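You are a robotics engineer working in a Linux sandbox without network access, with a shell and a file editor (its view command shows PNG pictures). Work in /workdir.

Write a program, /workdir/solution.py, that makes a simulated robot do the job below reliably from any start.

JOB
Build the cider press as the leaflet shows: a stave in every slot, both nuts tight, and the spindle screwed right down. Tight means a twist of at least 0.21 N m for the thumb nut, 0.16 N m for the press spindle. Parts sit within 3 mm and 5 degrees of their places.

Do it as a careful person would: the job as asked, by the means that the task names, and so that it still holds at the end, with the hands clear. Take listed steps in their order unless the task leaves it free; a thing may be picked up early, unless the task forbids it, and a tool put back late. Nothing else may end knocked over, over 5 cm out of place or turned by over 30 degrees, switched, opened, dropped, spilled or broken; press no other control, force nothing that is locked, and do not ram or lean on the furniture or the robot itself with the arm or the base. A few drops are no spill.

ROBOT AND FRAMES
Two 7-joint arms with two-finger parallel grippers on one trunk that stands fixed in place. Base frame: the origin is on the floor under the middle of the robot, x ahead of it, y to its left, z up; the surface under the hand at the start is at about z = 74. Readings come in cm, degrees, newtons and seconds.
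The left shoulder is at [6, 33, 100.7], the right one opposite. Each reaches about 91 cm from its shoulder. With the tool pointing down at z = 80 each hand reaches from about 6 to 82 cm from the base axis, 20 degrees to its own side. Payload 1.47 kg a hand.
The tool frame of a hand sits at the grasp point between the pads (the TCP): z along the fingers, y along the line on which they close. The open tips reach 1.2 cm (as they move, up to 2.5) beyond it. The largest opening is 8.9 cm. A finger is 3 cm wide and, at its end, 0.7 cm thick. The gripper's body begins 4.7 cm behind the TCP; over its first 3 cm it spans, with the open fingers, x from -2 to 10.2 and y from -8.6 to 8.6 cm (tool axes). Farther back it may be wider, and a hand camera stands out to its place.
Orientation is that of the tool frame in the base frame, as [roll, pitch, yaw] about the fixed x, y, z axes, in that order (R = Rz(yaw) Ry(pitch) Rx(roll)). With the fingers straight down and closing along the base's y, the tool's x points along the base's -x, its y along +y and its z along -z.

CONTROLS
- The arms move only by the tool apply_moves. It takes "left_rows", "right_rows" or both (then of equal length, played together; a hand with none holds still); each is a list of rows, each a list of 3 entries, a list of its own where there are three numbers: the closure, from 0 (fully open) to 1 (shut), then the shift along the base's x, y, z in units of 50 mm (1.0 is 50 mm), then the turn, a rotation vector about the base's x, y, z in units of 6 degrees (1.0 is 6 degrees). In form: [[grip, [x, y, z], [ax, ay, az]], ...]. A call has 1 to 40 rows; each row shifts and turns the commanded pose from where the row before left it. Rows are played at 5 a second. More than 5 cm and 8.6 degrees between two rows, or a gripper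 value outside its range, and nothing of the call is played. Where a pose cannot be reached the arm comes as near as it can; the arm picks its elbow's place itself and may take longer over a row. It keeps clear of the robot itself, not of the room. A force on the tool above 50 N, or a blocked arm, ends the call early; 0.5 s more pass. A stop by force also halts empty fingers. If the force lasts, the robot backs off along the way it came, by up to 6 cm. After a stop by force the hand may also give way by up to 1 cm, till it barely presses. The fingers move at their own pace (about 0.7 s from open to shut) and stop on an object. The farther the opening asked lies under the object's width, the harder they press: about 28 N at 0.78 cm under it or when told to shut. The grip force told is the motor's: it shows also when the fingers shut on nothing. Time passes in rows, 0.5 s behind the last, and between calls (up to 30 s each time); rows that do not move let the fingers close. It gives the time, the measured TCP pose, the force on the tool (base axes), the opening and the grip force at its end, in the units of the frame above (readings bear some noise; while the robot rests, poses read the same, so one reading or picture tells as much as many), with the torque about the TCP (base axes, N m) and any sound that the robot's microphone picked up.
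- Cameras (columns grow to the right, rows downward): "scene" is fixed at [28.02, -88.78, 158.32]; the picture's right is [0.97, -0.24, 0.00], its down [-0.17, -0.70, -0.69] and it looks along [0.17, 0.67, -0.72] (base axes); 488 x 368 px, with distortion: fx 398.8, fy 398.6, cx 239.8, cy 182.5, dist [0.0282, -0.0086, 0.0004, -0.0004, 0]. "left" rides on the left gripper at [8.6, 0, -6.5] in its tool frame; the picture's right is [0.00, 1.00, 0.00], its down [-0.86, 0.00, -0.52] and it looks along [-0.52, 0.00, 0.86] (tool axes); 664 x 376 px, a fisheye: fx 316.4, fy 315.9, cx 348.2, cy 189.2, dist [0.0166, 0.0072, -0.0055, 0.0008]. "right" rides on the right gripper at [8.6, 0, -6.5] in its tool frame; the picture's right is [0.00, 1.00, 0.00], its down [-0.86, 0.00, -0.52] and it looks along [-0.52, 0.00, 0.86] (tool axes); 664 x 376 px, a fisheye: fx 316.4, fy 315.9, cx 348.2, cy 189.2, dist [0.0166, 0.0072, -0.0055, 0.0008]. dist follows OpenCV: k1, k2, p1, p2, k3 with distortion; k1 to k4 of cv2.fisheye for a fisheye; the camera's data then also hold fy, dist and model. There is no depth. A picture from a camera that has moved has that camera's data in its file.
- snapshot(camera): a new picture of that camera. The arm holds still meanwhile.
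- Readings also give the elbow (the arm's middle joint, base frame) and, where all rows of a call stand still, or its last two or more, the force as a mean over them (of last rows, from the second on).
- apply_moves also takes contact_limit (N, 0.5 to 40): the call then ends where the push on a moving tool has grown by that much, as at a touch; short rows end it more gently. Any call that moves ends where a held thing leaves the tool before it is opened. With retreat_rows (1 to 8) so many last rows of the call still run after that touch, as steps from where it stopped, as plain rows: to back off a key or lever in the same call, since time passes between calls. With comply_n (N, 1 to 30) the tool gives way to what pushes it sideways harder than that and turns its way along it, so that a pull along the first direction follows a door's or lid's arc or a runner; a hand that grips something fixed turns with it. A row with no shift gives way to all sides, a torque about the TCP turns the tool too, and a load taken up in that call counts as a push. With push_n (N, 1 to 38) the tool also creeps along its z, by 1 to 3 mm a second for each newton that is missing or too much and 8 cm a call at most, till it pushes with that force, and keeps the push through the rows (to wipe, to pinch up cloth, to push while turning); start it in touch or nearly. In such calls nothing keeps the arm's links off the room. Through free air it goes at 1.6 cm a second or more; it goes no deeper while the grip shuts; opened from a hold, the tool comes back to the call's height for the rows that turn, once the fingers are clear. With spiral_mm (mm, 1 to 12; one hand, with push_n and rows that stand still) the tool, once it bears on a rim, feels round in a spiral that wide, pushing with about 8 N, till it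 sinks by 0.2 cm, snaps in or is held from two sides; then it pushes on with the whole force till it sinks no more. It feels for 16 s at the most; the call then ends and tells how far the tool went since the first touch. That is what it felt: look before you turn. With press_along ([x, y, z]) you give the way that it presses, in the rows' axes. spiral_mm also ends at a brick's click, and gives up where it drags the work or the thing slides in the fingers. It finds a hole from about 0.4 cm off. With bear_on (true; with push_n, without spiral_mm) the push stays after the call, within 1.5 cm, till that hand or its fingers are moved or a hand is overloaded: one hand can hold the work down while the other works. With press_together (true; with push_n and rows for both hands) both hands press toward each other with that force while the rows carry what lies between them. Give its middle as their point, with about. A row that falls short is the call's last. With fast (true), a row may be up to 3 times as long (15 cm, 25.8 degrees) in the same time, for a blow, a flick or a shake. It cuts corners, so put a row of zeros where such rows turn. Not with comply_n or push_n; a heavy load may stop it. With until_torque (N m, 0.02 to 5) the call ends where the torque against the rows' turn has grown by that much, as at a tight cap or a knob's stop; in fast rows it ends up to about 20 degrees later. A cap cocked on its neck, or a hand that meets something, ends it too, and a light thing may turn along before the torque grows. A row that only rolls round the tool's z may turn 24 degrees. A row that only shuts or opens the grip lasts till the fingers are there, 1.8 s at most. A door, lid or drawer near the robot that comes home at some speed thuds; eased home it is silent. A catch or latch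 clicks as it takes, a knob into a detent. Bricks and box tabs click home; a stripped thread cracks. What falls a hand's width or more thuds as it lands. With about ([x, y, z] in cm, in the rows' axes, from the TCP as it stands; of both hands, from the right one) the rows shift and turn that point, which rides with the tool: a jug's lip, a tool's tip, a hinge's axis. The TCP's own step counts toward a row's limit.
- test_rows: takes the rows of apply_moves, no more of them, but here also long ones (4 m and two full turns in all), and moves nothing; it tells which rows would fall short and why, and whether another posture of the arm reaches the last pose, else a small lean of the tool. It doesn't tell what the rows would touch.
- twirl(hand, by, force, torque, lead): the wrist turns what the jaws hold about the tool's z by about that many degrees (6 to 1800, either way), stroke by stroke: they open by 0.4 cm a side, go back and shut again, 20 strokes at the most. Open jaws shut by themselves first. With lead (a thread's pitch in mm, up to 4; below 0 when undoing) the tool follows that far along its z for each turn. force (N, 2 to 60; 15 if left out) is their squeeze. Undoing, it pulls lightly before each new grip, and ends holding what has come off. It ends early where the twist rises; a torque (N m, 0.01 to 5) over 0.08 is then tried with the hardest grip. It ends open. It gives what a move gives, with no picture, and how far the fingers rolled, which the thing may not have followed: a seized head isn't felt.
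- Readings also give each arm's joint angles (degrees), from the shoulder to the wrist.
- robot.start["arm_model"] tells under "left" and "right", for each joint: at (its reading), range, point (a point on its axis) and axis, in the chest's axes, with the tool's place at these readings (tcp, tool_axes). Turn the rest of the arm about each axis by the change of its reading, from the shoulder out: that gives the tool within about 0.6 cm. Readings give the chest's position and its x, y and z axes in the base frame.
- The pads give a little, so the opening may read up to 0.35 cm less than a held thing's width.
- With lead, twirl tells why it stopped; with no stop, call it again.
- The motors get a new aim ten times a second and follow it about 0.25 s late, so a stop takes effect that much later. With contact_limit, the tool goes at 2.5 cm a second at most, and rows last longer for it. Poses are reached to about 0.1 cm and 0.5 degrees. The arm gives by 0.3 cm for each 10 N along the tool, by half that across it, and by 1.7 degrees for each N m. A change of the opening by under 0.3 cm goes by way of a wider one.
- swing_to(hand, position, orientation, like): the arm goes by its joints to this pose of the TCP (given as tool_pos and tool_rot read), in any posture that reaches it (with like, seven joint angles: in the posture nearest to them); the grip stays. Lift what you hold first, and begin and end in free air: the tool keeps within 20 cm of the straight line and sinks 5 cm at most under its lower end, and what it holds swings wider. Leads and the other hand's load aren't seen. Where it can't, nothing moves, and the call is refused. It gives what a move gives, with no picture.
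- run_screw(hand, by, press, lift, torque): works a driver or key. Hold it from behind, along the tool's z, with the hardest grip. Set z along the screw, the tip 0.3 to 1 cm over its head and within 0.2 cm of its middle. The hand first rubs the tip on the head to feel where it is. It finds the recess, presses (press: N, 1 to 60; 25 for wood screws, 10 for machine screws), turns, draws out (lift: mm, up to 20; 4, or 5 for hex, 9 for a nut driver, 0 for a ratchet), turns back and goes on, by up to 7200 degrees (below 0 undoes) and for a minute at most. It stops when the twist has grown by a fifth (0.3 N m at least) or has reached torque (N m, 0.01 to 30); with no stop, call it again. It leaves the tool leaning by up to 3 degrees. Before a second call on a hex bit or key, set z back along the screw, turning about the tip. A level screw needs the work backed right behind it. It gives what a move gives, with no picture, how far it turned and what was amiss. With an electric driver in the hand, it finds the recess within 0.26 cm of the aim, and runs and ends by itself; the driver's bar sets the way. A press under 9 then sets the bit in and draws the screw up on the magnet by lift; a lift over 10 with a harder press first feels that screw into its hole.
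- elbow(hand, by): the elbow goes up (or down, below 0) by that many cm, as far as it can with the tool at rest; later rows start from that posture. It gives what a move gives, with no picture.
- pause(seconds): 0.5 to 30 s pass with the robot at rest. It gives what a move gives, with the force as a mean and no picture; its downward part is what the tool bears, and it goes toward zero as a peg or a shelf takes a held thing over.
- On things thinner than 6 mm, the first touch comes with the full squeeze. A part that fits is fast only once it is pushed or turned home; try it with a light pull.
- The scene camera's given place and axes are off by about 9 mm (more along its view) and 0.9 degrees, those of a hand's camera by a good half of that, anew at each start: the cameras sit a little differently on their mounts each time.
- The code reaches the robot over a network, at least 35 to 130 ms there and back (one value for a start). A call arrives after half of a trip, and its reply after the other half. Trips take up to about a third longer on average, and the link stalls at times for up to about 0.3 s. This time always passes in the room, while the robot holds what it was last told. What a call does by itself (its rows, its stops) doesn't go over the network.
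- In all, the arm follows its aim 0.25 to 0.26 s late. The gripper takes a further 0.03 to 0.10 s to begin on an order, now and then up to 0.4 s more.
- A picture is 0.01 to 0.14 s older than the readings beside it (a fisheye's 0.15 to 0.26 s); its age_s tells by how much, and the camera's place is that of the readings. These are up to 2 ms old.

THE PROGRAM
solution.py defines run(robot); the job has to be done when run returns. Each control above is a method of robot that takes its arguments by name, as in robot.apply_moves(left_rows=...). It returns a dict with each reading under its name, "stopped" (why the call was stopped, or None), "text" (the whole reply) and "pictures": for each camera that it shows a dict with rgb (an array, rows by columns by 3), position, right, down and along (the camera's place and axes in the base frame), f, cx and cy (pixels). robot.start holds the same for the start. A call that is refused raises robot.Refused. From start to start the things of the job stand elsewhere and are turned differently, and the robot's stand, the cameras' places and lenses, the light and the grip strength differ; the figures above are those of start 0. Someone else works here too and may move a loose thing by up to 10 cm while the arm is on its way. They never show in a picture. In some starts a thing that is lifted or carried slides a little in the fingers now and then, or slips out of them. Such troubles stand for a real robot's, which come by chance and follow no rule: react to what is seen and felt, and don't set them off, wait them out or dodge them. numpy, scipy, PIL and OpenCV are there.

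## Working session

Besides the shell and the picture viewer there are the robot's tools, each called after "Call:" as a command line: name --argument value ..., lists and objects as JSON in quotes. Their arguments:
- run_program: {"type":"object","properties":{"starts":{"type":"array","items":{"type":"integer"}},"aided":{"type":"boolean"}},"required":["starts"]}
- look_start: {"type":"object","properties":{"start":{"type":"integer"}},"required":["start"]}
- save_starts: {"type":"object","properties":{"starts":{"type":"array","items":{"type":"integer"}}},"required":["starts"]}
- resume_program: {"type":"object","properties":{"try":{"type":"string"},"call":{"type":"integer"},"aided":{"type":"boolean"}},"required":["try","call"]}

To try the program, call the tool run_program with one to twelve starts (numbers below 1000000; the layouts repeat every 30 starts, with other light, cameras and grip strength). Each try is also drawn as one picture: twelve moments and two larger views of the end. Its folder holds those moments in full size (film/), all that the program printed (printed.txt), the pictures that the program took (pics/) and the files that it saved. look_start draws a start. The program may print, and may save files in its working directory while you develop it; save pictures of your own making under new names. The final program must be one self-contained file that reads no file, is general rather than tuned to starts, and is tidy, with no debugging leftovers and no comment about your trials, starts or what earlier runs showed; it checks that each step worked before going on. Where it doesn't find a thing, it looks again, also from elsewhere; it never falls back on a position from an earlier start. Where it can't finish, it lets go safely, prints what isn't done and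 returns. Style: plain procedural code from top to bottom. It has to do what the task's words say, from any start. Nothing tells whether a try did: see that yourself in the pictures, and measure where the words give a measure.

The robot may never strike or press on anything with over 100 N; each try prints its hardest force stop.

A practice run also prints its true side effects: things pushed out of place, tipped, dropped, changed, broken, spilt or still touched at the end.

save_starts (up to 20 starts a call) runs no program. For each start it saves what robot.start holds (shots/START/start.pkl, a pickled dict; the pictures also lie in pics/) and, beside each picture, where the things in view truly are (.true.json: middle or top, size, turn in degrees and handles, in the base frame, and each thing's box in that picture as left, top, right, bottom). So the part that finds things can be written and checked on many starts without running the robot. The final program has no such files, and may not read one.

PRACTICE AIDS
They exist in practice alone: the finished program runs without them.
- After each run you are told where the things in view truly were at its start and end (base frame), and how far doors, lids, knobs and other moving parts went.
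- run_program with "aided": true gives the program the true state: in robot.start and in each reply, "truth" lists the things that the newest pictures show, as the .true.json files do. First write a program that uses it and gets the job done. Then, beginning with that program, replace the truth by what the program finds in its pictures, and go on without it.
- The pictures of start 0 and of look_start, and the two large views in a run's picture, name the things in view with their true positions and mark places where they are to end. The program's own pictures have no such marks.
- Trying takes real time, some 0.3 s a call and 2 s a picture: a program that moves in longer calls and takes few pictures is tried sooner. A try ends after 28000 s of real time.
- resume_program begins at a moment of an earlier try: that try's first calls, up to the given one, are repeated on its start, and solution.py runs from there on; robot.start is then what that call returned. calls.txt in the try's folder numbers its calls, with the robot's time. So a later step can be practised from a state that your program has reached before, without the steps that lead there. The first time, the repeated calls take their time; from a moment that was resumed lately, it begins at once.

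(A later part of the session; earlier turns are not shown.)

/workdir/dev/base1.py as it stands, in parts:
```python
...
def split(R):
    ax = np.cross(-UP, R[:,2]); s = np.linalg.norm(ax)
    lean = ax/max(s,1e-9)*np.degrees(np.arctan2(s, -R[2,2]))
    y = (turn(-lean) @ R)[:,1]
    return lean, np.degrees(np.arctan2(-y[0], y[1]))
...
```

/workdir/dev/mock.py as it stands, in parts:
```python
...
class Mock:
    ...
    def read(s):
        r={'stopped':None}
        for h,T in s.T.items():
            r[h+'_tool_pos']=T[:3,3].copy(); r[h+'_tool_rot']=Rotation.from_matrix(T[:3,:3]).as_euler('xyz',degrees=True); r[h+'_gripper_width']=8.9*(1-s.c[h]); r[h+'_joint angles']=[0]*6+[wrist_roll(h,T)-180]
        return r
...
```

Call:
run_program --starts '[412,413,414,415,416,417,418,419,450,451,452,453]'

```text
start 412: the program ran to its end; ended at 1519 s after 631 calls; force stops 0; side effects: none; picture: runs/041_start412/film.png
truly, at the start (base frame, cm): oak stave middle [52.5, 14.3, 79.8], turned -85.0 degrees; oak stave middle [52.8, 10.4, 79.8], turned -85.0 degrees; oak stave middle [53.2, 6.4, 79.8], turned -85.0 degrees; oak stave middle [58.2, 14.9, 79.8], turned -85.0 degrees; oak stave middle [58.6, 10.9, 79.8], turned -85.0 degrees; oak stave middle [58.9, 6.9, 79.8], turned -85.0 degrees; oak stave middle [47.9, -21.7, 79.8], turned -103.0 degrees; oak stave middle [47.0, -25.6, 79.8], turned -103.0 degrees; oak stave middle [46.1, -29.5, 79.8], turned -103.0 degrees; oak stave middle [53.5, -23.0, 79.8], turned -103.0 degrees; oak stave middle [52.6, -26.9, 79.8], turned -103.0 degrees; oak stave middle [51.8, -30.8, 79.8], turned -103.0 degrees; pressing plate middle [76.7, -29.2, 77.0], turned 91.0 degrees; spacer block middle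 [52.6, -41.4, 75.5], turned 21.0 degrees; iron thrust block middle [65.5, -19.3, 75.6], turned -144.0 degrees; basket hoop middle [52.9, 37.4, 75.0], turned 163.0 degrees
truly, at the end (base frame, cm): oak stave middle [66.5, 0.1, 81.8], turned -30.0 degrees; oak stave middle [68.7, -2.0, 81.8], turned -60.0 degrees; oak stave middle [68.7, -8.0, 81.8], turned -120.0 degrees; oak stave middle [63.5, 1.0, 81.8], turned 0.0 degrees; oak stave middle [60.5, 0.2, 81.8], turned -150.0 degrees; oak stave middle [57.5, -5.0, 81.8], turned -90.0 degrees; oak stave middle [66.5, -10.2, 81.8], turned -150.0 degrees; oak stave middle [63.5, -11.0, 81.8], turned 0.0 degrees; oak stave middle [58.3, -2.0, 81.8], turned -120.0 degrees; oak stave middle [69.5, -5.0, 81.8], turned 90.0 degrees; oak stave middle [60.5, -10.3, 81.8], turned -30.0 degrees; oak stave middle [58.3, -8.0, 81.8], turned -60.0 degrees; pressing plate middle [63.5, -5.0, 81.8], turned 121.0 degrees; spacer block middle [63.5, -5.1, 81.7], turned 6.0 degrees; iron thrust block middle [63.5, -5.1, 84.8], turned -143.0 degrees; basket hoop middle [63.6, -5.1, 86.5], turned 102.0 degrees
The press is built.

start 413: the program ran to its end; ended at 1544 s after 628 calls; force stops 0; side effects: none; picture: runs/041_start413/film.png
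truly, at the start (base frame, cm): oak stave middle [40.7, 27.6, 79.8], turned -78.0 degrees; oak stave middle [41.5, 23.7, 79.8], turned -78.0 degrees; oak stave middle [42.3, 19.8, 79.8], turned -78.0 degrees; oak stave middle [46.4, 28.8, 79.8], turned -78.0 degrees; oak stave middle [47.2, 24.8, 79.8], turned -78.0 degrees; oak stave middle [48.0, 20.9, 79.8], turned -78.0 degrees; oak stave middle [36.0, -12.3, 79.8], turned -87.0 degrees; oak stave middle [36.2, -16.3, 79.8], turned -87.0 degrees; oak stave middle [36.4, -20.3, 79.8], turned -87.0 degrees; oak stave middle [41.8, -12.0, 79.8], turned -87.0 degrees; oak stave middle [42.0, -16.0, 79.8], turned -87.0 degrees; oak stave middle [42.2, -20.0, 79.8], turned -87.0 degrees; pressing plate middle [54.1, -16.4, 77.0], turned -90.0 degrees; spacer block middle [59.7, -26.0, 75.5], turned 179.0 degrees; iron thrust block middle [73.7, -28.5, 75.6], turned -24.0 degrees; basket hoop middle [61.0, 18.0, 75.0], turned -94.0 degrees
truly, at the end (base frame, cm): oak stave middle [43.3, -3.0, 81.8], turned -60.0 degrees; oak stave middle [51.5, 5.2, 81.8], turned 150.0 degrees; oak stave middle [53.7, 3.0, 81.8], turned 120.0 degrees; oak stave middle [43.3, 3.0, 81.8], turned -120.0 degrees; oak stave middle [45.5, 5.2, 81.8], turned -150.0 degrees; oak stave middle [42.5, 0.0, 81.8], turned 90.0 degrees; oak stave middle [54.5, 0.0, 81.8], turned -90.0 degrees; oak stave middle [51.5, -5.2, 81.8], turned -150.0 degrees; oak stave middle [45.5, -5.2, 81.8], turned -30.0 degrees; oak stave middle [48.5, 6.0, 81.8], turned 180.0 degrees; oak stave middle [48.5, -6.0, 81.8], turned 180.0 degrees; oak stave middle [53.7, -3.0, 81.8], turned -120.0 degrees; pressing plate middle [48.5, -0.1, 81.8], turned -89.0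 degrees; spacer block middle [48.4, -0.1, 81.7], turned 180.0 degrees; iron thrust block middle [48.5, 0.0, 84.8], turned 67.0 degrees; basket hoop middle [48.6, 0.0, 86.5], turned -123.0 degrees
The press is built.

start 414: the program ran to its end; ended at 1715 s after 732 calls; force stops 0; side effects: none; picture: runs/041_start414/film.png
truly, at the start (base frame, cm): oak stave middle [36.0, 14.3, 79.8], turned -83.0 degrees; oak stave middle [36.4, 10.4, 79.8], turned -83.0 degrees; oak stave middle [36.9, 6.4, 79.8], turned -83.0 degrees; oak stave middle [41.7, 15.0, 79.8], turned -83.0 degrees; oak stave middle [42.2, 11.1, 79.8], turned -83.0 degrees; oak stave middle [42.7, 7.1, 79.8], turned -83.0 degrees; oak stave middle [38.0, -20.4, 79.8], turned -80.0 degrees; oak stave middle [38.7, -24.3, 79.8], turned -80.0 degrees; oak stave middle [39.4, -28.2, 79.8], turned -80.0 degrees; oak stave middle [43.7, -19.3, 79.8], turned -80.0 degrees; oak stave middle [44.4, -23.3, 79.8], turned -80.0 degrees; oak stave middle [45.1, -27.2, 79.8], turned -80.0 degrees; pressing plate middle [58.3, -22.6, 77.0], turned -79.0 degrees; spacer block middle [41.4, -42.4, 75.5], turned 115.0 degrees; iron thrust block middle [64.2, -49.9, 75.6], turned 131.0 degrees; basket hoop middle [59.0, 25.8, 75.0], turned 171.0 degrees
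truly, at the end (base frame, cm): oak stave middle [43.3, -2.0, 81.8], turned -120.0 degrees; oak stave middle [45.5, 0.2, 81.8], turned -150.0 degrees; oak stave middle [53.7, -2.0, 81.8], turned 120.0 degrees; oak stave middle [51.5, 0.2, 81.8], turned 150.0 degrees; oak stave middle [54.5, -5.0, 81.8], turned -90.0 degrees; oak stave middle [42.5, -5.0, 81.8], turned -90.0 degrees; oak stave middle [51.5, -10.2, 81.8], turned -150.0 degrees; oak stave middle [45.5, -10.2, 81.8], turned -30.0 degrees; oak stave middle [48.5, -11.0, 81.8], turned -180.0 degrees; oak stave middle [43.3, -8.0, 81.8], turned 120.0 degrees; oak stave middle [53.7, -8.0, 81.8], turned -120.0 degrees; oak stave middle [48.5, 1.0, 81.8], turned 180.0 degrees; pressing plate middle [48.5, -5.1, 81.8], turned -64.0 degrees; spacer block middle [48.5, -5.0, 81.7], turned 144.0 degrees; iron thrust block middle [48.6, -5.0, 84.8], turned 177.0 degrees; basket hoop middle [48.6, -5.0, 86.5], turned 143.0 degrees
Trying again, as the nut has slipped out of the fingers.
The press is built.

start 415: the program ran to its end; ended at 1509 s after 642 calls; force stops 0; side effects: none; picture: runs/041_start415/film.png
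truly, at the start (base frame, cm): oak stave middle [41.5, 23.9, 79.8], turned -119.0 degrees; oak stave middle [39.6, 20.4, 79.8], turned -119.0 degrees; oak stave middle [37.6, 16.9, 79.8], turned -119.0 degrees; oak stave middle [46.6, 21.1, 79.8], turned -119.0 degrees; oak stave middle [44.7, 17.6, 79.8], turned -119.0 degrees; oak stave middle [42.7, 14.1, 79.8], turned -119.0 degrees; oak stave middle [39.3, -19.5, 79.8], turned -82.0 degrees; oak stave middle [39.8, -23.5, 79.8], turned -82.0 degrees; oak stave middle [40.4, -27.4, 79.8], turned -82.0 degrees; oak stave middle [45.0, -18.7, 79.8], turned -82.0 degrees; oak stave middle [45.6, -22.7, 79.8], turned -82.0 degrees; oak stave middle [46.1, -26.7, 79.8], turned -82.0 degrees; pressing plate middle [66.2, -5.4, 77.0], turned 140.0 degrees; spacer block middle [52.7, -39.8, 75.5], turned 19.0 degrees; iron thrust block middle [40.9, -41.9, 75.6], turned 31.0 degrees; basket hoop middle [63.4, 14.4, 75.0], turned 18.0 degrees
truly, at the end (base frame, cm): oak stave middle [47.5, -5.0, 81.8], turned -90.0 degrees; oak stave middle [48.3, -8.0, 81.8], turned -60.0 degrees; oak stave middle [53.5, 1.0, 81.8], turned 180.0 degrees; oak stave middle [56.5, 0.2, 81.8], turned 150.0 degrees; oak stave middle [58.7, -2.0, 81.8], turned 120.0 degrees; oak stave middle [58.7, -8.1, 81.8], turned -120.0 degrees; oak stave middle [50.5, -10.2, 81.8], turned -30.0 degrees; oak stave middle [53.5, -11.0, 81.8], turned 180.0 degrees; oak stave middle [48.3, -2.0, 81.8], turned -120.0 degrees; oak stave middle [59.5, -5.0, 81.8], turned -90.0 degrees; oak stave middle [56.5, -10.2, 81.8], turned -150.0 degrees; pressing plate middle [53.5, -5.0, 81.8], turned 141.0 degrees; spacer block middle [53.5, -5.0, 81.7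], turned 79.0 degrees; iron thrust block middle [53.6, -5.0, 84.8], turned 76.0 degrees; basket hoop middle [53.5, -5.1, 86.5], turned -10.0 degrees; cross beam middle [53.5, -5.1, 90.3], turned -90.0 degrees
The press is built.

start 416: the program ran to its end; ended at 1555 s after 639 calls; force stops 0; side effects: none; picture: runs/041_start416/film.png
truly, at the start (base frame, cm): oak stave middle [42.4, 26.1, 79.8], turned -126.0 degrees; oak stave middle [40.0, 22.9, 79.8], turned -126.0 degrees; oak stave middle [37.7, 19.6, 79.8], turned -126.0 degrees; oak stave middle [47.1, 22.7, 79.8], turned -126.0 degrees; oak stave middle [44.7, 19.5, 79.8], turned -126.0 degrees; oak stave middle [42.4, 16.2, 79.8], turned -126.0 degrees; oak stave middle [47.6, -18.0, 79.8], turned -85.0 degrees; oak stave middle [47.9, -22.0, 79.8], turned -85.0 degrees; oak stave middle [48.3, -26.0, 79.8], turned -85.0 degrees; oak stave middle [53.4, -17.5, 79.8], turned -85.0 degrees; oak stave middle [53.7, -21.5, 79.8], turned -85.0 degrees; oak stave middle [54.0, -25.5, 79.8], turned -85.0 degrees; pressing plate middle [64.8, 0.6, 77.0], turned -150.0 degrees; spacer block middle [49.2, -38.2, 75.5], turned 35.0 degrees; iron thrust block middle [63.4, -14.4, 75.6], turned 28.0 degrees; basket hoop middle [69.7, 23.1, 75.0], turned -87.0 degrees
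truly, at the end (base frame, cm): oak stave middle [47.5, 0.0, 81.8], turned 90.0 degrees; oak stave middle [48.3, 3.0, 81.8], turned 60.0 degrees; oak stave middle [53.5, 6.0, 81.8], turned 180.0 degrees; oak stave middle [56.5, 5.2, 81.8], turned 150.0 degrees; oak stave middle [58.7, 3.0, 81.8], turned 120.0 degrees; oak stave middle [59.5, 0.0, 81.8], turned -90.0 degrees; oak stave middle [58.7, -3.0, 81.8], turned -120.0 degrees; oak stave middle [48.3, -3.0, 81.8], turned -60.0 degrees; oak stave middle [53.5, -6.0, 81.8], turned -180.0 degrees; oak stave middle [56.5, -5.2, 81.8], turned 30.0 degrees; oak stave middle [50.5, -5.2, 81.8], turned -30.0 degrees; pressing plate middle [53.5, 0.0, 81.8], turned -164.0 degrees; spacer block middle [53.5, 0.0, 81.7], turned 66.0 degrees; iron thrust block middle [53.6, 0.0, 84.8], turned 43.0 degrees; basket hoop middle [53.4, 0.0, 86.5], turned -117.0 degrees; cross beam middle [53.5, 0.0, 90.3], turned -90.0 degrees
The press is built.

start 417: the program ran to its end; ended at 1523 s after 626 calls; force stops 0; side effects: none; picture: runs/041_start417/film.png
truly, at the start (base frame, cm): oak stave middle [39.0, 24.0, 79.8], turned -93.0 degrees; oak stave middle [38.8, 20.0, 79.8], turned -93.0 degrees; oak stave middle [38.6, 16.0, 79.8], turned -93.0 degrees; oak stave middle [44.8, 23.7, 79.8], turned -93.0 degrees; oak stave middle [44.6, 19.7, 79.8], turned -93.0 degrees; oak stave middle [44.4, 15.7, 79.8], turned -93.0 degrees; oak stave middle [42.2, -18.7, 79.8], turned -106.0 degrees; oak stave middle [41.1, -22.5, 79.8], turned -106.0 degrees; oak stave middle [40.0, -26.4, 79.8], turned -106.0 degrees; oak stave middle [47.8, -20.3, 79.8], turned -106.0 degrees; oak stave middle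 [46.7, -24.2, 79.8], turned -106.0 degrees; oak stave middle [45.6, -28.0, 79.8], turned -106.0 degrees; pressing plate middle [61.2, -11.0, 77.0], turned -63.0 degrees; spacer block middle [41.8, -38.4, 75.5], turned 175.0 degrees; iron thrust block middle [57.6, -24.1, 75.6], turned 126.0 degrees; basket hoop middle [61.0, 21.0, 75.0], turned -85.0 degrees
truly, at the end (base frame, cm): oak stave middle [48.5, 6.0, 81.8], turned 180.0 degrees; oak stave middle [51.5, 5.2, 81.8], turned 150.0 degrees; oak stave middle [53.7, 3.0, 81.8], turned 120.0 degrees; oak stave middle [45.5, 5.2, 81.8], turned -150.0 degrees; oak stave middle [54.5, 0.0, 81.8], turned -90.0 degrees; oak stave middle [43.3, 3.0, 81.8], turned 60.0 degrees; oak stave middle [43.3, -3.0, 81.8], turned -60.0 degrees; oak stave middle [51.5, -5.2, 81.8], turned -150.0 degrees; oak stave middle [45.5, -5.2, 81.8], turned -30.0 degrees; oak stave middle [48.5, -6.0, 81.8], turned 180.0 degrees; oak stave middle [53.7, -3.0, 81.8], turned -120.0 degrees; pressing plate middle [48.5, -0.1, 81.8], turned -32.0 degrees; spacer block middle [48.5, -0.1, 81.7], turned -112.0 degrees; iron thrust block middle [48.5, -0.2, 84.8], turned 126.0 degrees; basket hoop middle [48.6, 0.0, 86.5], turned -115.0 degrees; cross beam middle [48.6, -0.1, 90.3], turned 90.0 degrees
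The press is built.

start 418: the program ran to its end; ended at 1563 s after 664 calls; force stops 0; side effects: none; picture: runs/041_start418/film.png
truly, at the start (base frame, cm): oak stave middle [45.8, 21.7, 79.8], turned -101.0 degrees; oak stave middle [45.0, 17.8, 79.8], turned -101.0 degrees; oak stave middle [44.3, 13.9, 79.8], turned -101.0 degrees; oak stave middle [51.5, 20.6, 79.8], turned -101.0 degrees; oak stave middle [50.7, 16.7, 79.8], turned -101.0 degrees; oak stave middle [49.9, 12.8, 79.8], turned -101.0 degrees; oak stave middle [39.7, -8.0, 79.8], turned -88.0 degrees; oak stave middle [39.9, -12.0, 79.8], turned -88.0 degrees; oak stave middle [40.1, -16.0, 79.8], turned -88.0 degrees; oak stave middle [45.5, -7.7, 79.8], turned -88.0 degrees; oak stave middle [45.7, -11.7, 79.8], turned -88.0 degrees; oak stave middle [45.8, -15.7, 79.8], turned -88.0 degrees; pressing plate middle [71.7, 2.9, 77.0], turned -173.0 degrees; spacer block middle [85.2, -35.9, 75.5], turned 25.0 degrees; iron thrust block middle [46.6, -26.5, 75.6], turned -128.0 degrees; basket hoop middle [68.4, 23.8, 75.0], turned -87.0 degrees
truly, at the end (base frame, cm): oak stave middle [52.5, 0.0, 81.8], turned -90.0 degrees; oak stave middle [55.5, 5.2, 81.8], turned -150.0 degrees; oak stave middle [61.5, 5.2, 81.8], turned -30.0 degrees; oak stave middle [58.5, 6.0, 81.8], turned 0.0 degrees; oak stave middle [63.7, 3.0, 81.8], turned -60.0 degrees; oak stave middle [58.5, -6.0, 81.8], turned -180.0 degrees; oak stave middle [55.5, -5.2, 81.8], turned -30.0 degrees; oak stave middle [53.3, -3.0, 81.8], turned -60.0 degrees; oak stave middle [53.3, 3.0, 81.8], turned -120.0 degrees; oak stave middle [64.5, 0.0, 81.8], turned -90.0 degrees; oak stave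 middle [63.7, -3.0, 81.8], turned -120.0 degrees; oak stave middle [61.5, -5.2, 81.8], turned -150.0 degrees; pressing plate middle [58.5, 0.0, 81.8], turned -173.0 degrees; spacer block middle [58.5, 0.0, 81.7], turned 79.0 degrees; iron thrust block middle [58.5, 0.0, 84.8], turned -128.0 degrees; basket hoop middle [58.6, 0.1, 86.5], turned -117.0 degrees
Trying again, as the spacer is not where it was.
The press is built.

start 419: the program ran to its end; ended at 1605 s after 667 calls; force stops 0; side effects: none; picture: runs/041_start419/film.png
truly, at the start (base frame, cm): oak stave middle [26.3, 16.5, 79.8], turned -66.0 degrees; oak stave middle [27.9, 12.8, 79.8], turned -66.0 degrees; oak stave middle [29.6, 9.2, 79.8], turned -66.0 degrees; oak stave middle [31.6, 18.8, 79.8], turned -66.0 degrees; oak stave middle [33.2, 15.2, 79.8], turned -66.0 degrees; oak stave middle [34.9, 11.5, 79.8], turned -66.0 degrees; oak stave middle [30.8, -19.3, 79.8], turned -64.0 degrees; oak stave middle [32.6, -22.9, 79.8], turned -64.0 degrees; oak stave middle [34.3, -26.5, 79.8], turned -64.0 degrees; oak stave middle [36.0, -16.7, 79.8], turned -64.0 degrees; oak stave middle [37.8, -20.3, 79.8], turned -64.0 degrees; oak stave middle [39.5, -23.9, 79.8], turned -64.0 degrees; pressing plate middle [57.9, -10.5, 77.0], turned 178.0 degrees; spacer block middle [22.8, -23.5, 75.5], turned 53.0 degrees; iron thrust block middle [46.1, -34.5, 75.6], turned -17.0 degrees; basket hoop middle [53.0, 21.9, 75.0], turned 118.0 degrees
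truly, at the end (base frame, cm): oak stave middle [38.3, -3.0, 81.8], turned -60.0 degrees; oak stave middle [46.5, 5.2, 81.8], turned 150.0 degrees; oak stave middle [49.5, 0.0, 81.8], turned -90.0 degrees; oak stave middle [40.5, -5.2, 81.8], turned -30.0 degrees; oak stave middle [48.7, 3.0, 81.8], turned 120.0 degrees; oak stave middle [40.5, 5.2, 81.8], turned -150.0 degrees; oak stave middle [43.5, 6.0, 81.8], turned 0.0 degrees; oak stave middle [38.3, 3.0, 81.8], turned -120.0 degrees; oak stave middle [37.5, 0.0, 81.8], turned -90.0 degrees; oak stave middle [48.7, -3.0, 81.8], turned -120.0 degrees; oak stave middle [46.5, -5.2, 81.8], turned 30.0 degrees; oak stave middle [43.5, -6.0, 81.8], turned 180.0 degrees; pressing plate middle [43.5, -0.1, 81.8], turned -179.0 degrees; spacer block middle [43.5, -0.1, 81.7], turned 113.0 degrees; iron thrust block middle [43.6, -0.1, 84.8], turned 29.0 degrees; basket hoop middle [43.4, 0.0, 86.5], turned 88.0 degrees
The press is built.

start 450: the program ran to its end; ended at 1691 s after 679 calls; force stops 0; side effects: none; picture: runs/041_start450/film.png
truly, at the start (base frame, cm): oak stave middle [38.9, 17.7, 79.8], turned -78.0 degrees; oak stave middle [39.8, 13.8, 79.8], turned -78.0 degrees; oak stave middle [40.6, 9.9, 79.8], turned -78.0 degrees; oak stave middle [44.6, 19.0, 79.8], turned -78.0 degrees; oak stave middle [45.4, 15.0, 79.8], turned -78.0 degrees; oak stave middle [46.3, 11.1, 79.8], turned -78.0 degrees; oak stave middle [40.8, -30.4, 79.8], turned -83.0 degrees; oak stave middle [41.3, -34.3, 79.8], turned -83.0 degrees; oak stave middle [41.8, -38.3, 79.8], turned -83.0 degrees; oak stave middle [46.5, -29.6, 79.8], turned -83.0 degrees; oak stave middle [47.0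, -33.6, 79.8], turned -83.0 degrees; oak stave middle [47.5, -37.6, 79.8], turned -83.0 degrees; pressing plate middle [49.9, -54.0, 77.0], turned -99.0 degrees; spacer block middle [56.7, -28.3, 75.5], turned 168.0 degrees; iron thrust block middle [34.8, -35.8, 75.6], turned -171.0 degrees; basket hoop middle [62.4, 14.9, 75.0], turned -119.0 degrees
truly, at the end (base frame, cm): oak stave middle [48.3, -7.0, 81.8], turned -120.0 degrees; oak stave middle [53.5, -4.0, 81.8], turned -180.0 degrees; oak stave middle [58.7, -7.1, 81.8], turned 120.0 degrees; oak stave middle [50.5, -4.8, 81.8], turned -150.0 degrees; oak stave middle [56.5, -4.8, 81.8], turned 150.0 degrees; oak stave middle [59.5, -10.0, 81.8], turned -90.0 degrees; oak stave middle [53.5, -16.0, 81.8], turned 0.0 degrees; oak stave middle [50.5, -15.2, 81.8], turned 150.0 degrees; oak stave middle [47.5, -10.0, 81.8], turned 90.0 degrees; oak stave middle [58.7, -13.0, 81.8], turned 60.0 degrees; oak stave middle [56.5, -15.2, 81.8], turned 30.0 degrees; oak stave middle [48.3, -13.0, 81.8], turned 120.0 degrees; pressing plate middle [53.5, -10.0, 81.8], turned -21.0 degrees; spacer block middle [53.5, -9.9, 81.7], turned -162.0 degrees; iron thrust block middle [53.6, -10.1, 84.8], turned -140.0 degrees; basket hoop middle [53.5, -10.1, 86.5], turned -59.0 degrees
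Trying again, as the plate is not where it was.
The press is built.

start 451: the program ran to its end; ended at 1615 s after 671 calls; force stops 0; side effects: none; picture: runs/041_start451/film.png
truly, at the start (base frame, cm): oak stave middle [48.2, 32.2, 79.8], turned -122.0 degrees; oak stave middle [46.1, 28.8, 79.8], turned -122.0 degrees; oak stave middle [44.0, 25.4, 79.8], turned -122.0 degrees; oak stave middle [53.1, 29.2, 79.8], turned -122.0 degrees; oak stave middle [51.0, 25.8, 79.8], turned -122.0 degrees; oak stave middle [48.9, 22.3, 79.8], turned -122.0 degrees; oak stave middle [49.1, -12.6, 79.8], turned -99.0 degrees; oak stave middle [48.5, -16.6, 79.8], turned -99.0 degrees; oak stave middle [47.9, -20.5, 79.8], turned -99.0 degrees; oak stave middle [54.9, -13.5, 79.8], turned -99.0 degrees; oak stave middle [54.2, -17.5, 79.8], turned -99.0 degrees; oak stave middle [53.6, -21.4, 79.8], turned -99.0 degrees; pressing plate middle [47.4, -34.1, 77.0], turned 167.0 degrees; spacer block middle [70.0, -21.6, 75.5], turned -94.0 degrees; iron thrust block middle [58.8, -35.1, 75.6], turned -170.0 degrees; basket hoop middle [68.4, 28.3, 75.0], turned 147.0 degrees
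truly, at the end (base frame, cm): oak stave middle [53.3, 8.0, 81.8], turned 60.0 degrees; oak stave middle [55.5, 10.2, 81.8], turned 30.0 degrees; oak stave middle [58.5, 11.0, 81.8], turned 180.0 degrees; oak stave middle [58.5, -1.0, 81.8], turned 0.0 degrees; oak stave middle [61.5, 10.2, 81.8], turned 150.0 degrees; oak stave middle [63.7, 8.0, 81.8], turned 120.0 degrees; oak stave middle [64.5, 5.0, 81.8], turned -90.0 degrees; oak stave middle [63.7, 2.0, 81.8], turned 60.0 degrees; oak stave middle [53.3, 2.0, 81.8], turned -60.0 degrees; oak stave middle [61.5, -0.2, 81.8], turned 30.0 degrees; oak stave middle [52.5, 5.0, 81.8], turned 90.0 degrees; oak stave middle [55.5, -0.2, 81.8], turned -30.0 degrees; pressing plate middle [58.6, 5.0, 81.8], turned -166.0 degrees; spacer block middle [58.6, 5.0, 81.7], turned 174.0 degrees; iron thrust block middle [58.6, 5.0, 84.8], turned -20.0 degrees; basket hoop middle [58.5, 5.0, 86.5], turned 117.0 degrees
Trying again, as the plate is not where it was.
The press is built.

start 452: the program ran to its end; ended at 1519 s after 622 calls; force stops 0; side effects: none; picture: runs/041_start452/film.png
truly, at the start (base frame, cm): oak stave middle [32.6, 19.8, 79.8], turned -90.0 degrees; oak stave middle [32.6, 15.8, 79.8], turned -90.0 degrees; oak stave middle [32.7, 11.8, 79.8], turned -90.0 degrees; oak stave middle [38.4, 19.9, 79.8], turned -90.0 degrees; oak stave middle [38.4, 15.9, 79.8], turned -90.0 degrees; oak stave middle [38.5, 11.9, 79.8], turned -90.0 degrees; oak stave middle [36.5, -32.3, 79.8], turned -70.0 degrees; oak stave middle [37.8, -36.1, 79.8], turned -70.0 degrees; oak stave middle [39.2, -39.9, 79.8], turned -70.0 degrees; oak stave middle [42.0, -30.4, 79.8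], turned -70.0 degrees; oak stave middle [43.3, -34.1, 79.8], turned -70.0 degrees; oak stave middle [44.7, -37.9, 79.8], turned -70.0 degrees; pressing plate middle [59.4, -29.2, 77.0], turned -49.0 degrees; spacer block middle [72.9, -44.3, 75.5], turned -64.0 degrees; iron thrust block middle [29.6, -31.7, 75.6], turned -107.0 degrees; basket hoop middle [52.6, 11.1, 75.0], turned 31.0 degrees
truly, at the end (base frame, cm): oak stave middle [43.3, -7.0, 81.8], turned -120.0 degrees; oak stave middle [48.5, -4.0, 81.8], turned -180.0 degrees; oak stave middle [51.5, -4.8, 81.8], turned 150.0 degrees; oak stave middle [45.5, -4.8, 81.8], turned -150.0 degrees; oak stave middle [53.7, -7.0, 81.8], turned 120.0 degrees; oak stave middle [54.5, -10.0, 81.8], turned -90.0 degrees; oak stave middle [42.5, -10.0, 81.8], turned 90.0 degrees; oak stave middle [45.5, -15.2, 81.8], turned 150.0 degrees; oak stave middle [43.3, -13.0, 81.8], turned 120.0 degrees; oak stave middle [53.7, -13.0, 81.8], turned 60.0 degrees; oak stave middle [51.5, -15.2, 81.8], turned 30.0 degrees; oak stave middle [48.5, -16.0, 81.8], turned 0.0 degrees; pressing plate middle [48.4, -10.1, 81.8], turned -19.0 degrees; spacer block middle [48.4, -10.1, 81.7], turned -109.0 degrees; iron thrust block middle [48.5, -10.1, 84.8], turned -17.0 degrees; basket hoop middle [48.5, -10.1, 86.5], turned 31.0 degrees
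The press is built.

start 453: the program ran to its end; ended at 1660 s after 714 calls; force stops 0; side effects: none; picture: runs/041_start453/film.png
truly, at the start (base frame, cm): oak stave middle [33.7, 12.9, 79.8], turned -65.0 degrees; oak stave middle [35.3, 9.3, 79.8], turned -65.0 degrees; oak stave middle [37.0, 5.7, 79.8], turned -65.0 degrees; oak stave middle [38.9, 15.4, 79.8], turned -65.0 degrees; oak stave middle [40.6, 11.7, 79.8], turned -65.0 degrees; oak stave middle [42.3, 8.1, 79.8], turned -65.0 degrees; oak stave middle [35.2, -28.2, 79.8], turned -121.0 degrees; oak stave middle [33.2, -31.6, 79.8], turned -121.0 degrees; oak stave middle [31.1, -35.1, 79.8], turned -121.0 degrees; oak stave middle [40.2, -31.1, 79.8], turned -121.0 degrees; oak stave middle [38.2, -34.6, 79.8], turned -121.0 degrees; oak stave middle [36.1, -38.0, 79.8], turned -121.0 degrees; pressing plate middle [62.5, -23.1, 77.0], turned 105.0 degrees; spacer block middle [37.8, -58.4, 75.5], turned 91.0 degrees; iron thrust block middle [33.2, -48.4, 75.6], turned -178.0 degrees; basket hoop middle [61.3, 7.5, 75.0], turned 59.0 degrees
truly, at the end (base frame, cm): oak stave middle [48.5, -4.0, 81.8], turned 0.0 degrees; oak stave middle [51.5, -15.2, 81.8], turned -150.0 degrees; oak stave middle [53.7, -7.0, 81.8], turned 120.0 degrees; oak stave middle [45.5, -4.8, 81.8], turned -150.0 degrees; oak stave middle [51.5, -4.8, 81.8], turned 150.0 degrees; oak stave middle [54.5, -10.0, 81.8], turned -90.0 degrees; oak stave middle [48.5, -16.0, 81.8], turned 0.0 degrees; oak stave middle [43.3, -13.0, 81.8], turned -60.0 degrees; oak stave middle [42.5, -10.0, 81.8], turned -90.0 degrees; oak stave middle [45.5, -15.1, 81.8], turned 150.0 degrees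; oak stave middle [53.7, -13.0, 81.8], turned -120.0 degrees; oak stave middle [43.3, -7.0, 81.8], turned 60.0 degrees; pressing plate middle [48.5, -10.0, 81.8], turned 121.0 degrees; spacer block middle [48.4, -10.0, 81.7], turned 166.0 degrees; iron thrust block middle [48.5, -10.0, 84.8], turned -117.0 degrees; basket hoop middle [48.6, -9.9, 86.5], turned 59.0 degrees
Trying again, as the stave is not where it was.
Trying again, as the spindle is not where it was.
The press is built.
```

```bash
cd /workdir; cmp solution.py runs/041_start412/solution.py && echo same; ls runs/041_start415/film; grep -n "twirl" runs/041_start415/calls.txt | cut -c1-330 | tail -22
```

```text
same
00_0s.png
01_40s.png
02_113s.png
03_160s.png
04_223s.png
05_352s.png
06_484s.png
07_749s.png
08_876s.png
09_1042s.png
10_1323s.png
11_1509s.png
492:492 910.4 s twirl
497:497 936.7 s twirl
502:502 962.7 s twirl
507:507 989.0 s twirl
512:512 1015.6 s twirl
517:517 1042.0 s twirl
522:522 1061.2 s twirl
558:558 1150.3 s twirl
563:563 1181.2 s twirl
568:568 1212.5 s twirl
573:573 1243.5 s twirl
578:578 1274.6 s twirl
583:583 1305.7 s twirl
588:588 1322.5 s twirl
619:619 1397.2 s twirl
624:624 1421.2 s twirl
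629:629 1463.9 s twirl
634:634 1495.8 s twirl
```

View /workdir/runs/041_start415/film.png

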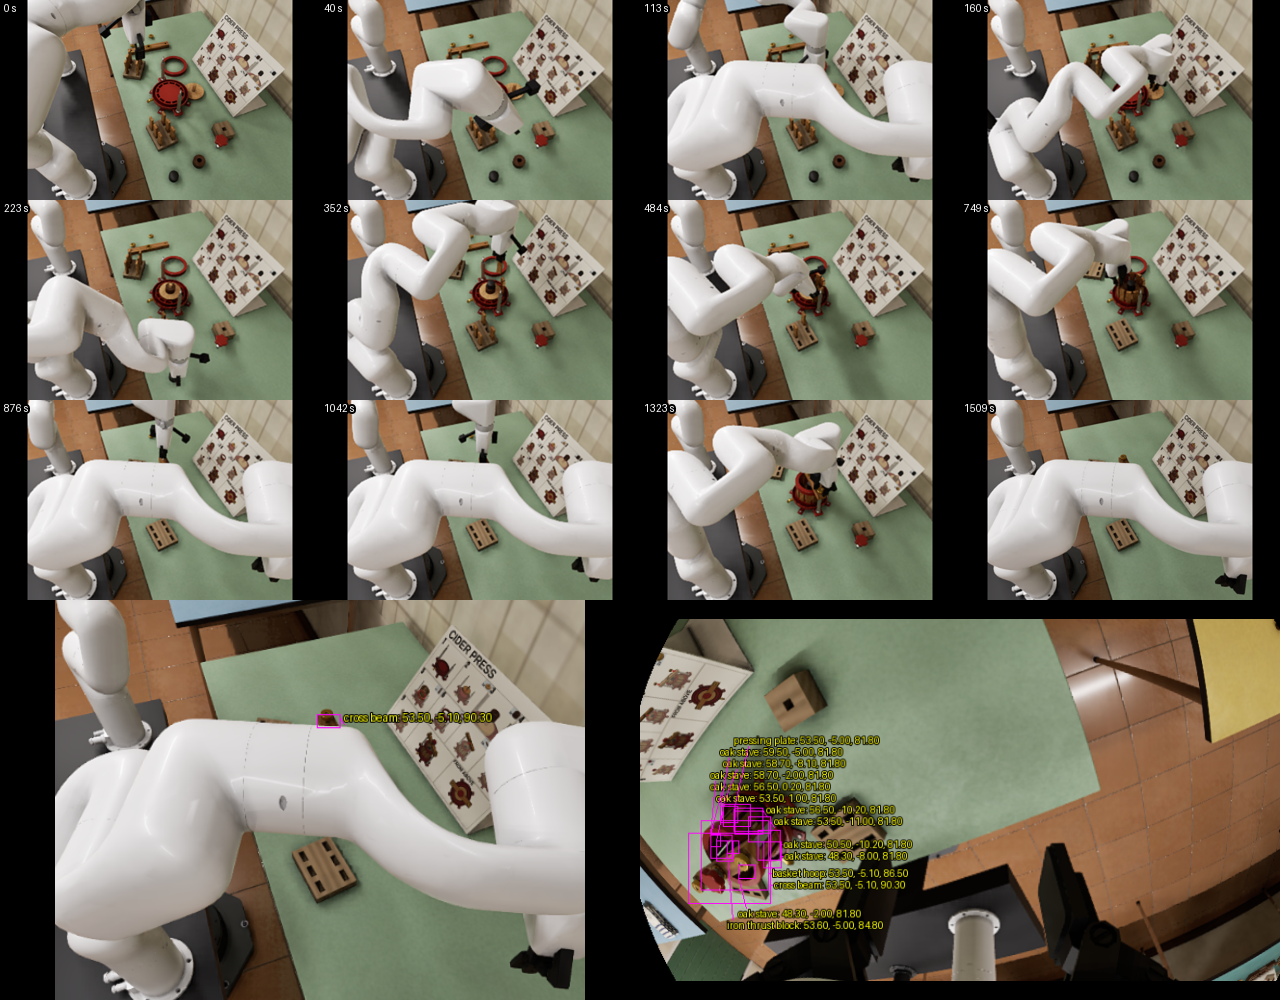

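```bash
cd /workdir && cat runs/041_start415/pics/$(ls runs/041_start415/pics | grep json | tail -1); echo; cat > dev/verify.py <<'EOF'
import glob,os,re,json,cv2,numpy as np
def pics(d): return sorted((int(os.path.basename(p).split('_')[0]),p) for p in glob.glob(d+'/pics/*.png'))
def tile(p,label,box,size):
    im=cv2.imread(p)[box[1]:box[3],box[0]:box[2]]; im=cv2.resize(im,size,interpolation=cv2.INTER_CUBIC)
    cv2.putText(im,label,(3,14),0,.5,(0,255,255),1,cv2.LINE_AA); return im
ends=[];baskets=[]
for d in sorted(glob.glob('runs/041_*')):
    calls=[(int(l.split()[0]),float(l.split()[1]),l.split()[3]) for l in open(d+'/calls.txt') if l[0].isdigit()]
    tw=[c for c in calls if c[2]=='twirl']; P=pics(d); T={c[0]:c[1] for c in calls}
    groups=[[tw[0]]]
    for a,b in zip(tw,tw[1:]):
        if b[0]-a[0]>12: groups.append([])
        groups[-1].append(b)
    print(d[-3:],[[round(c[1]-T[c[0]-1]) for c in g] for g in groups])
    ends.append(np.hstack([tile(next(p for n,p in P if n>g[-1][0]),d[-3:]+' '+k,(228,116,468,376),(208,225)) for g,k in zip(groups,('nut','nut','spindle'))]))
    if d[-3:] in('415','416','417'):
        ns=[n for n,p in P]
        runs=[i for i in range(len(ns)-4) if ns[i]>300 and all(ns[i+k+1]-ns[i+k]==3 for k in range(4))]
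        baskets.append(np.hstack([tile(P[runs[0]+k][1],d[-3:],(228,30,468,270),(400,400)) for k in (0,2,4)]))
cv2.imwrite('dev/ends041.png',np.vstack([np.hstack(ends[i:i+2]) for i in range(0,12,2)]))
cv2.imwrite('dev/baskets041.png',np.vstack(baskets))
EOF
python3 dev/verify.py
```

```text
{"position": [58.03, -12.23, 101.36], "right": [-0.8437, -0.5369, 0.0025], "down": [-0.458, 0.7221, 0.5184], "along": [-0.2801, 0.4362, -0.8552], "f": 316.4, "cx": 348.2, "cy": 189.2, "fy": 315.9, "dist": [0.0166, 0.0072, -0.0055, 0.0008], "model": "fisheye", "age_s": 0.207}
412 [[28, 28, 28, 29, 28, 28, 15], [28, 27, 28, 28, 28, 27, 15], [29, 29, 29, 36]]
413 [[28, 28, 28, 28, 28, 28, 12], [20, 19, 36, 19, 19, 36, 14], [19, 19, 37, 28]]
414 [[28, 28, 28, 28, 28, 28, 14], [28, 27, 27, 28, 28, 27, 14], [19, 36, 20, 28]]
415 [[19, 19, 19, 19, 19, 19, 12], [29, 28, 28, 28, 28, 28, 14], [28, 19, 37, 27]]
416 [[28, 28, 28, 28, 28, 28, 12], [28, 27, 28, 28, 28, 28, 12], [20, 37, 20, 27]]
417 [[28, 28, 28, 28, 27, 28, 12], [19, 36, 19, 19, 36, 19, 20], [29, 19, 37, 27]]
418 [[28, 28, 27, 28, 28, 28, 11], [28, 29, 28, 28, 28, 28, 14], [20, 19, 19, 27]]
419 [[29, 29, 28, 29, 28, 29, 15], [19, 36, 19, 36, 19, 36, 12], [29, 29, 29, 36]]
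450 [[19, 36, 19, 36, 19, 35, 12], [28, 28, 28, 28, 28, 28, 12], [28, 28, 28, 36]]
451 [[28, 28, 28, 28, 28, 28, 12], [19, 35, 20, 36, 19, 35, 13], [20, 36, 20, 27]]
452 [[19, 19, 19, 19, 19, 19, 34], [29, 29, 29, 29, 28, 28, 12], [29, 29, 29, 36]]
453 [[19, 19, 19, 19, 19, 18, 14], [28, 28, 28, 28, 28, 28, 12], [29, 29, 28, 36]]
```

View /workdir/dev/baskets041.png

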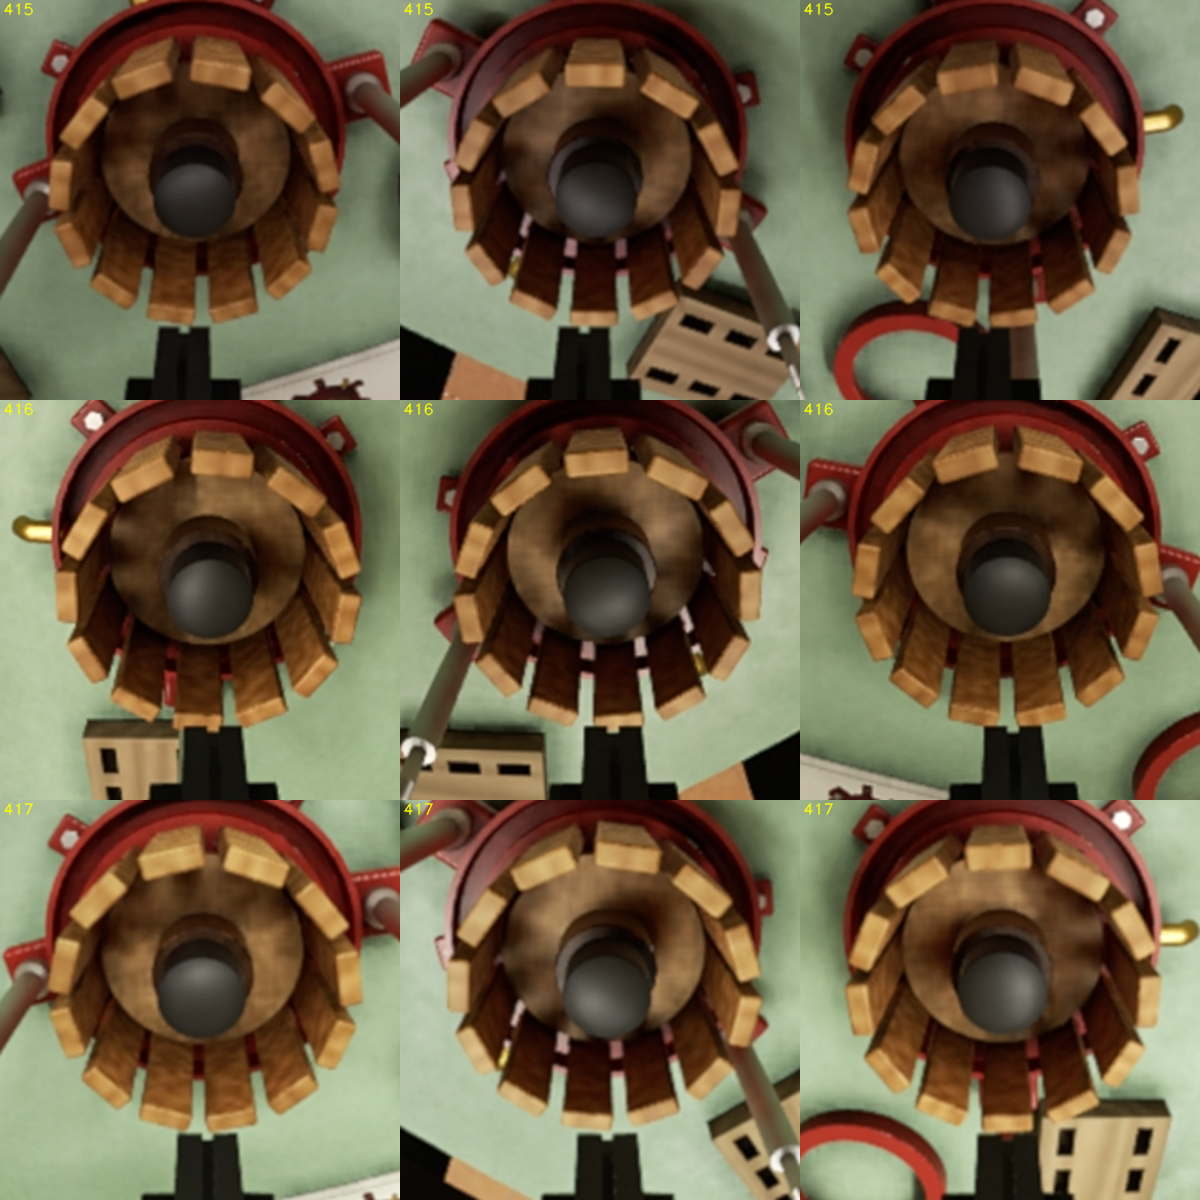

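View /workdir/dev/ends041.png

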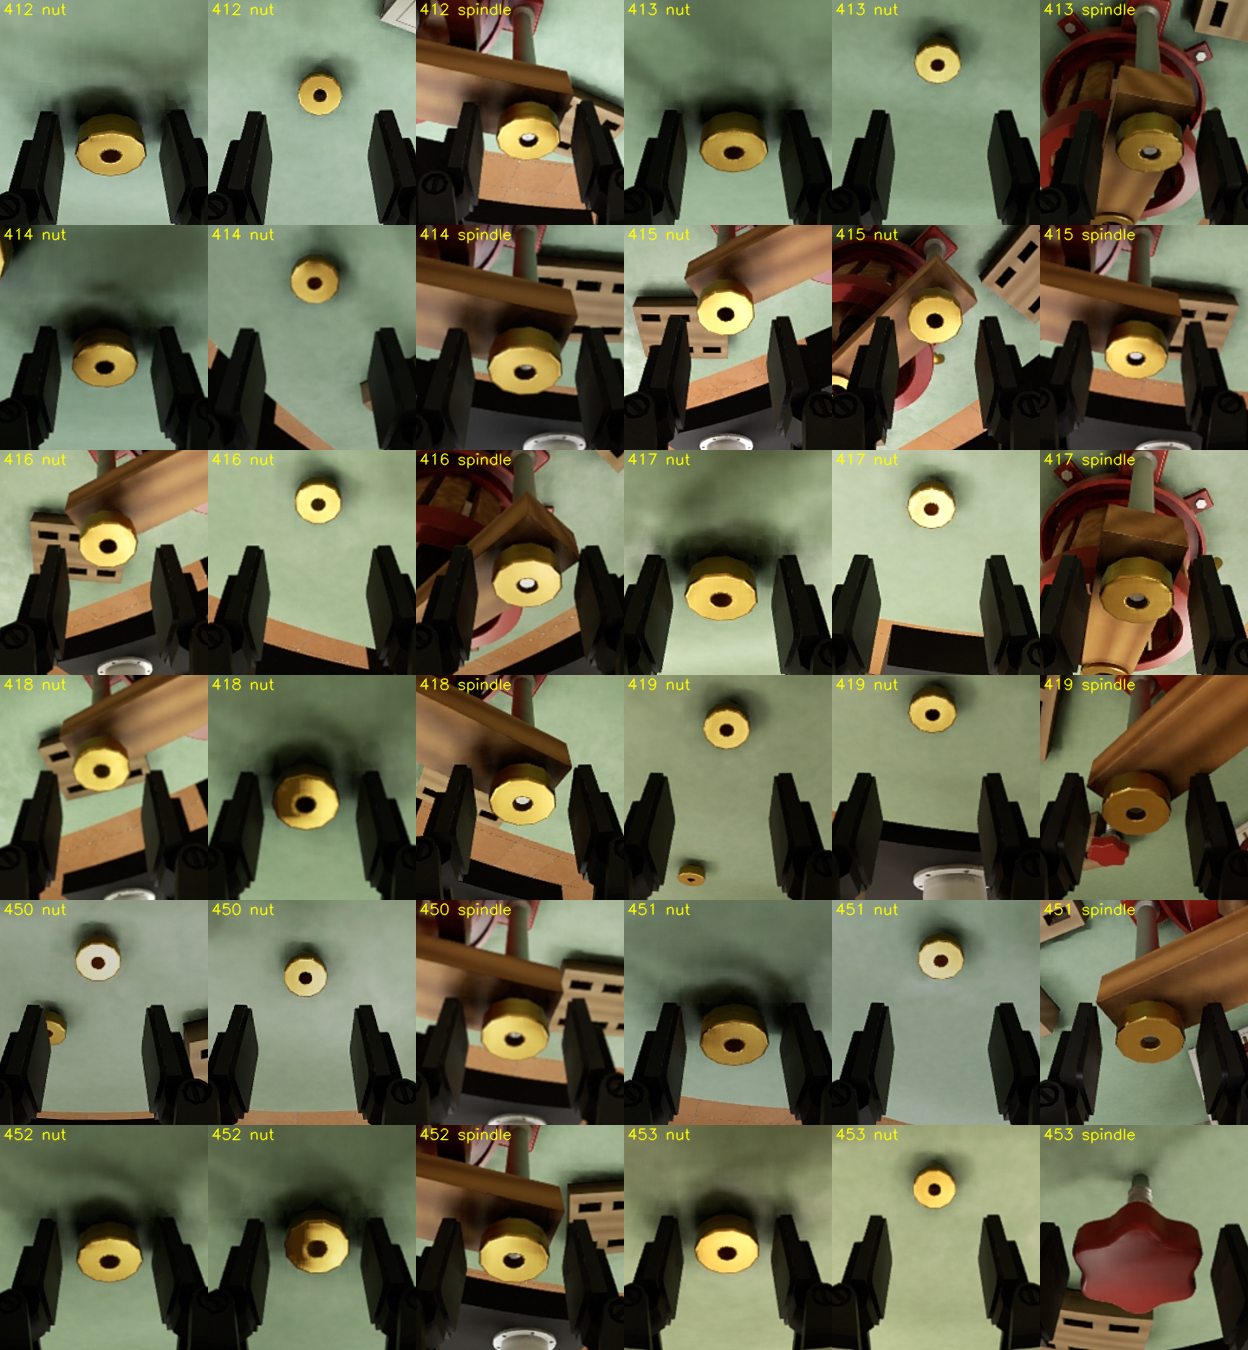

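```bash
cd /workdir && python3 - <<'EOF'
s=open('dev/verify.py').read()
s=s.replace("    groups=[[tw[0]]]","    snaps=[c[0] for c in calls if c[2]=='snapshot']; Q=[p for n,p in P if n>0]; print(len(snaps),len(Q),end=' '); S=list(zip(snaps,Q))\n    groups=[[tw[0]]]")
s=s.replace("next(p for n,p in P if n>g[-1][0])","next(p for n,p in S if n>g[-1][0])")
open('dev/verify.py','w').write(s)
EOF
python3 dev/verify.py | cut -c1-14
```

```text
105 105 412 [[
105 105 413 [[
124 124 414 [[
106 106 415 [[
105 105 416 [[
105 105 417 [[
110 110 418 [[
111 111 419 [[
114 114 450 [[
115 115 451 [[
105 105 452 [[
123 123 453 [[
```

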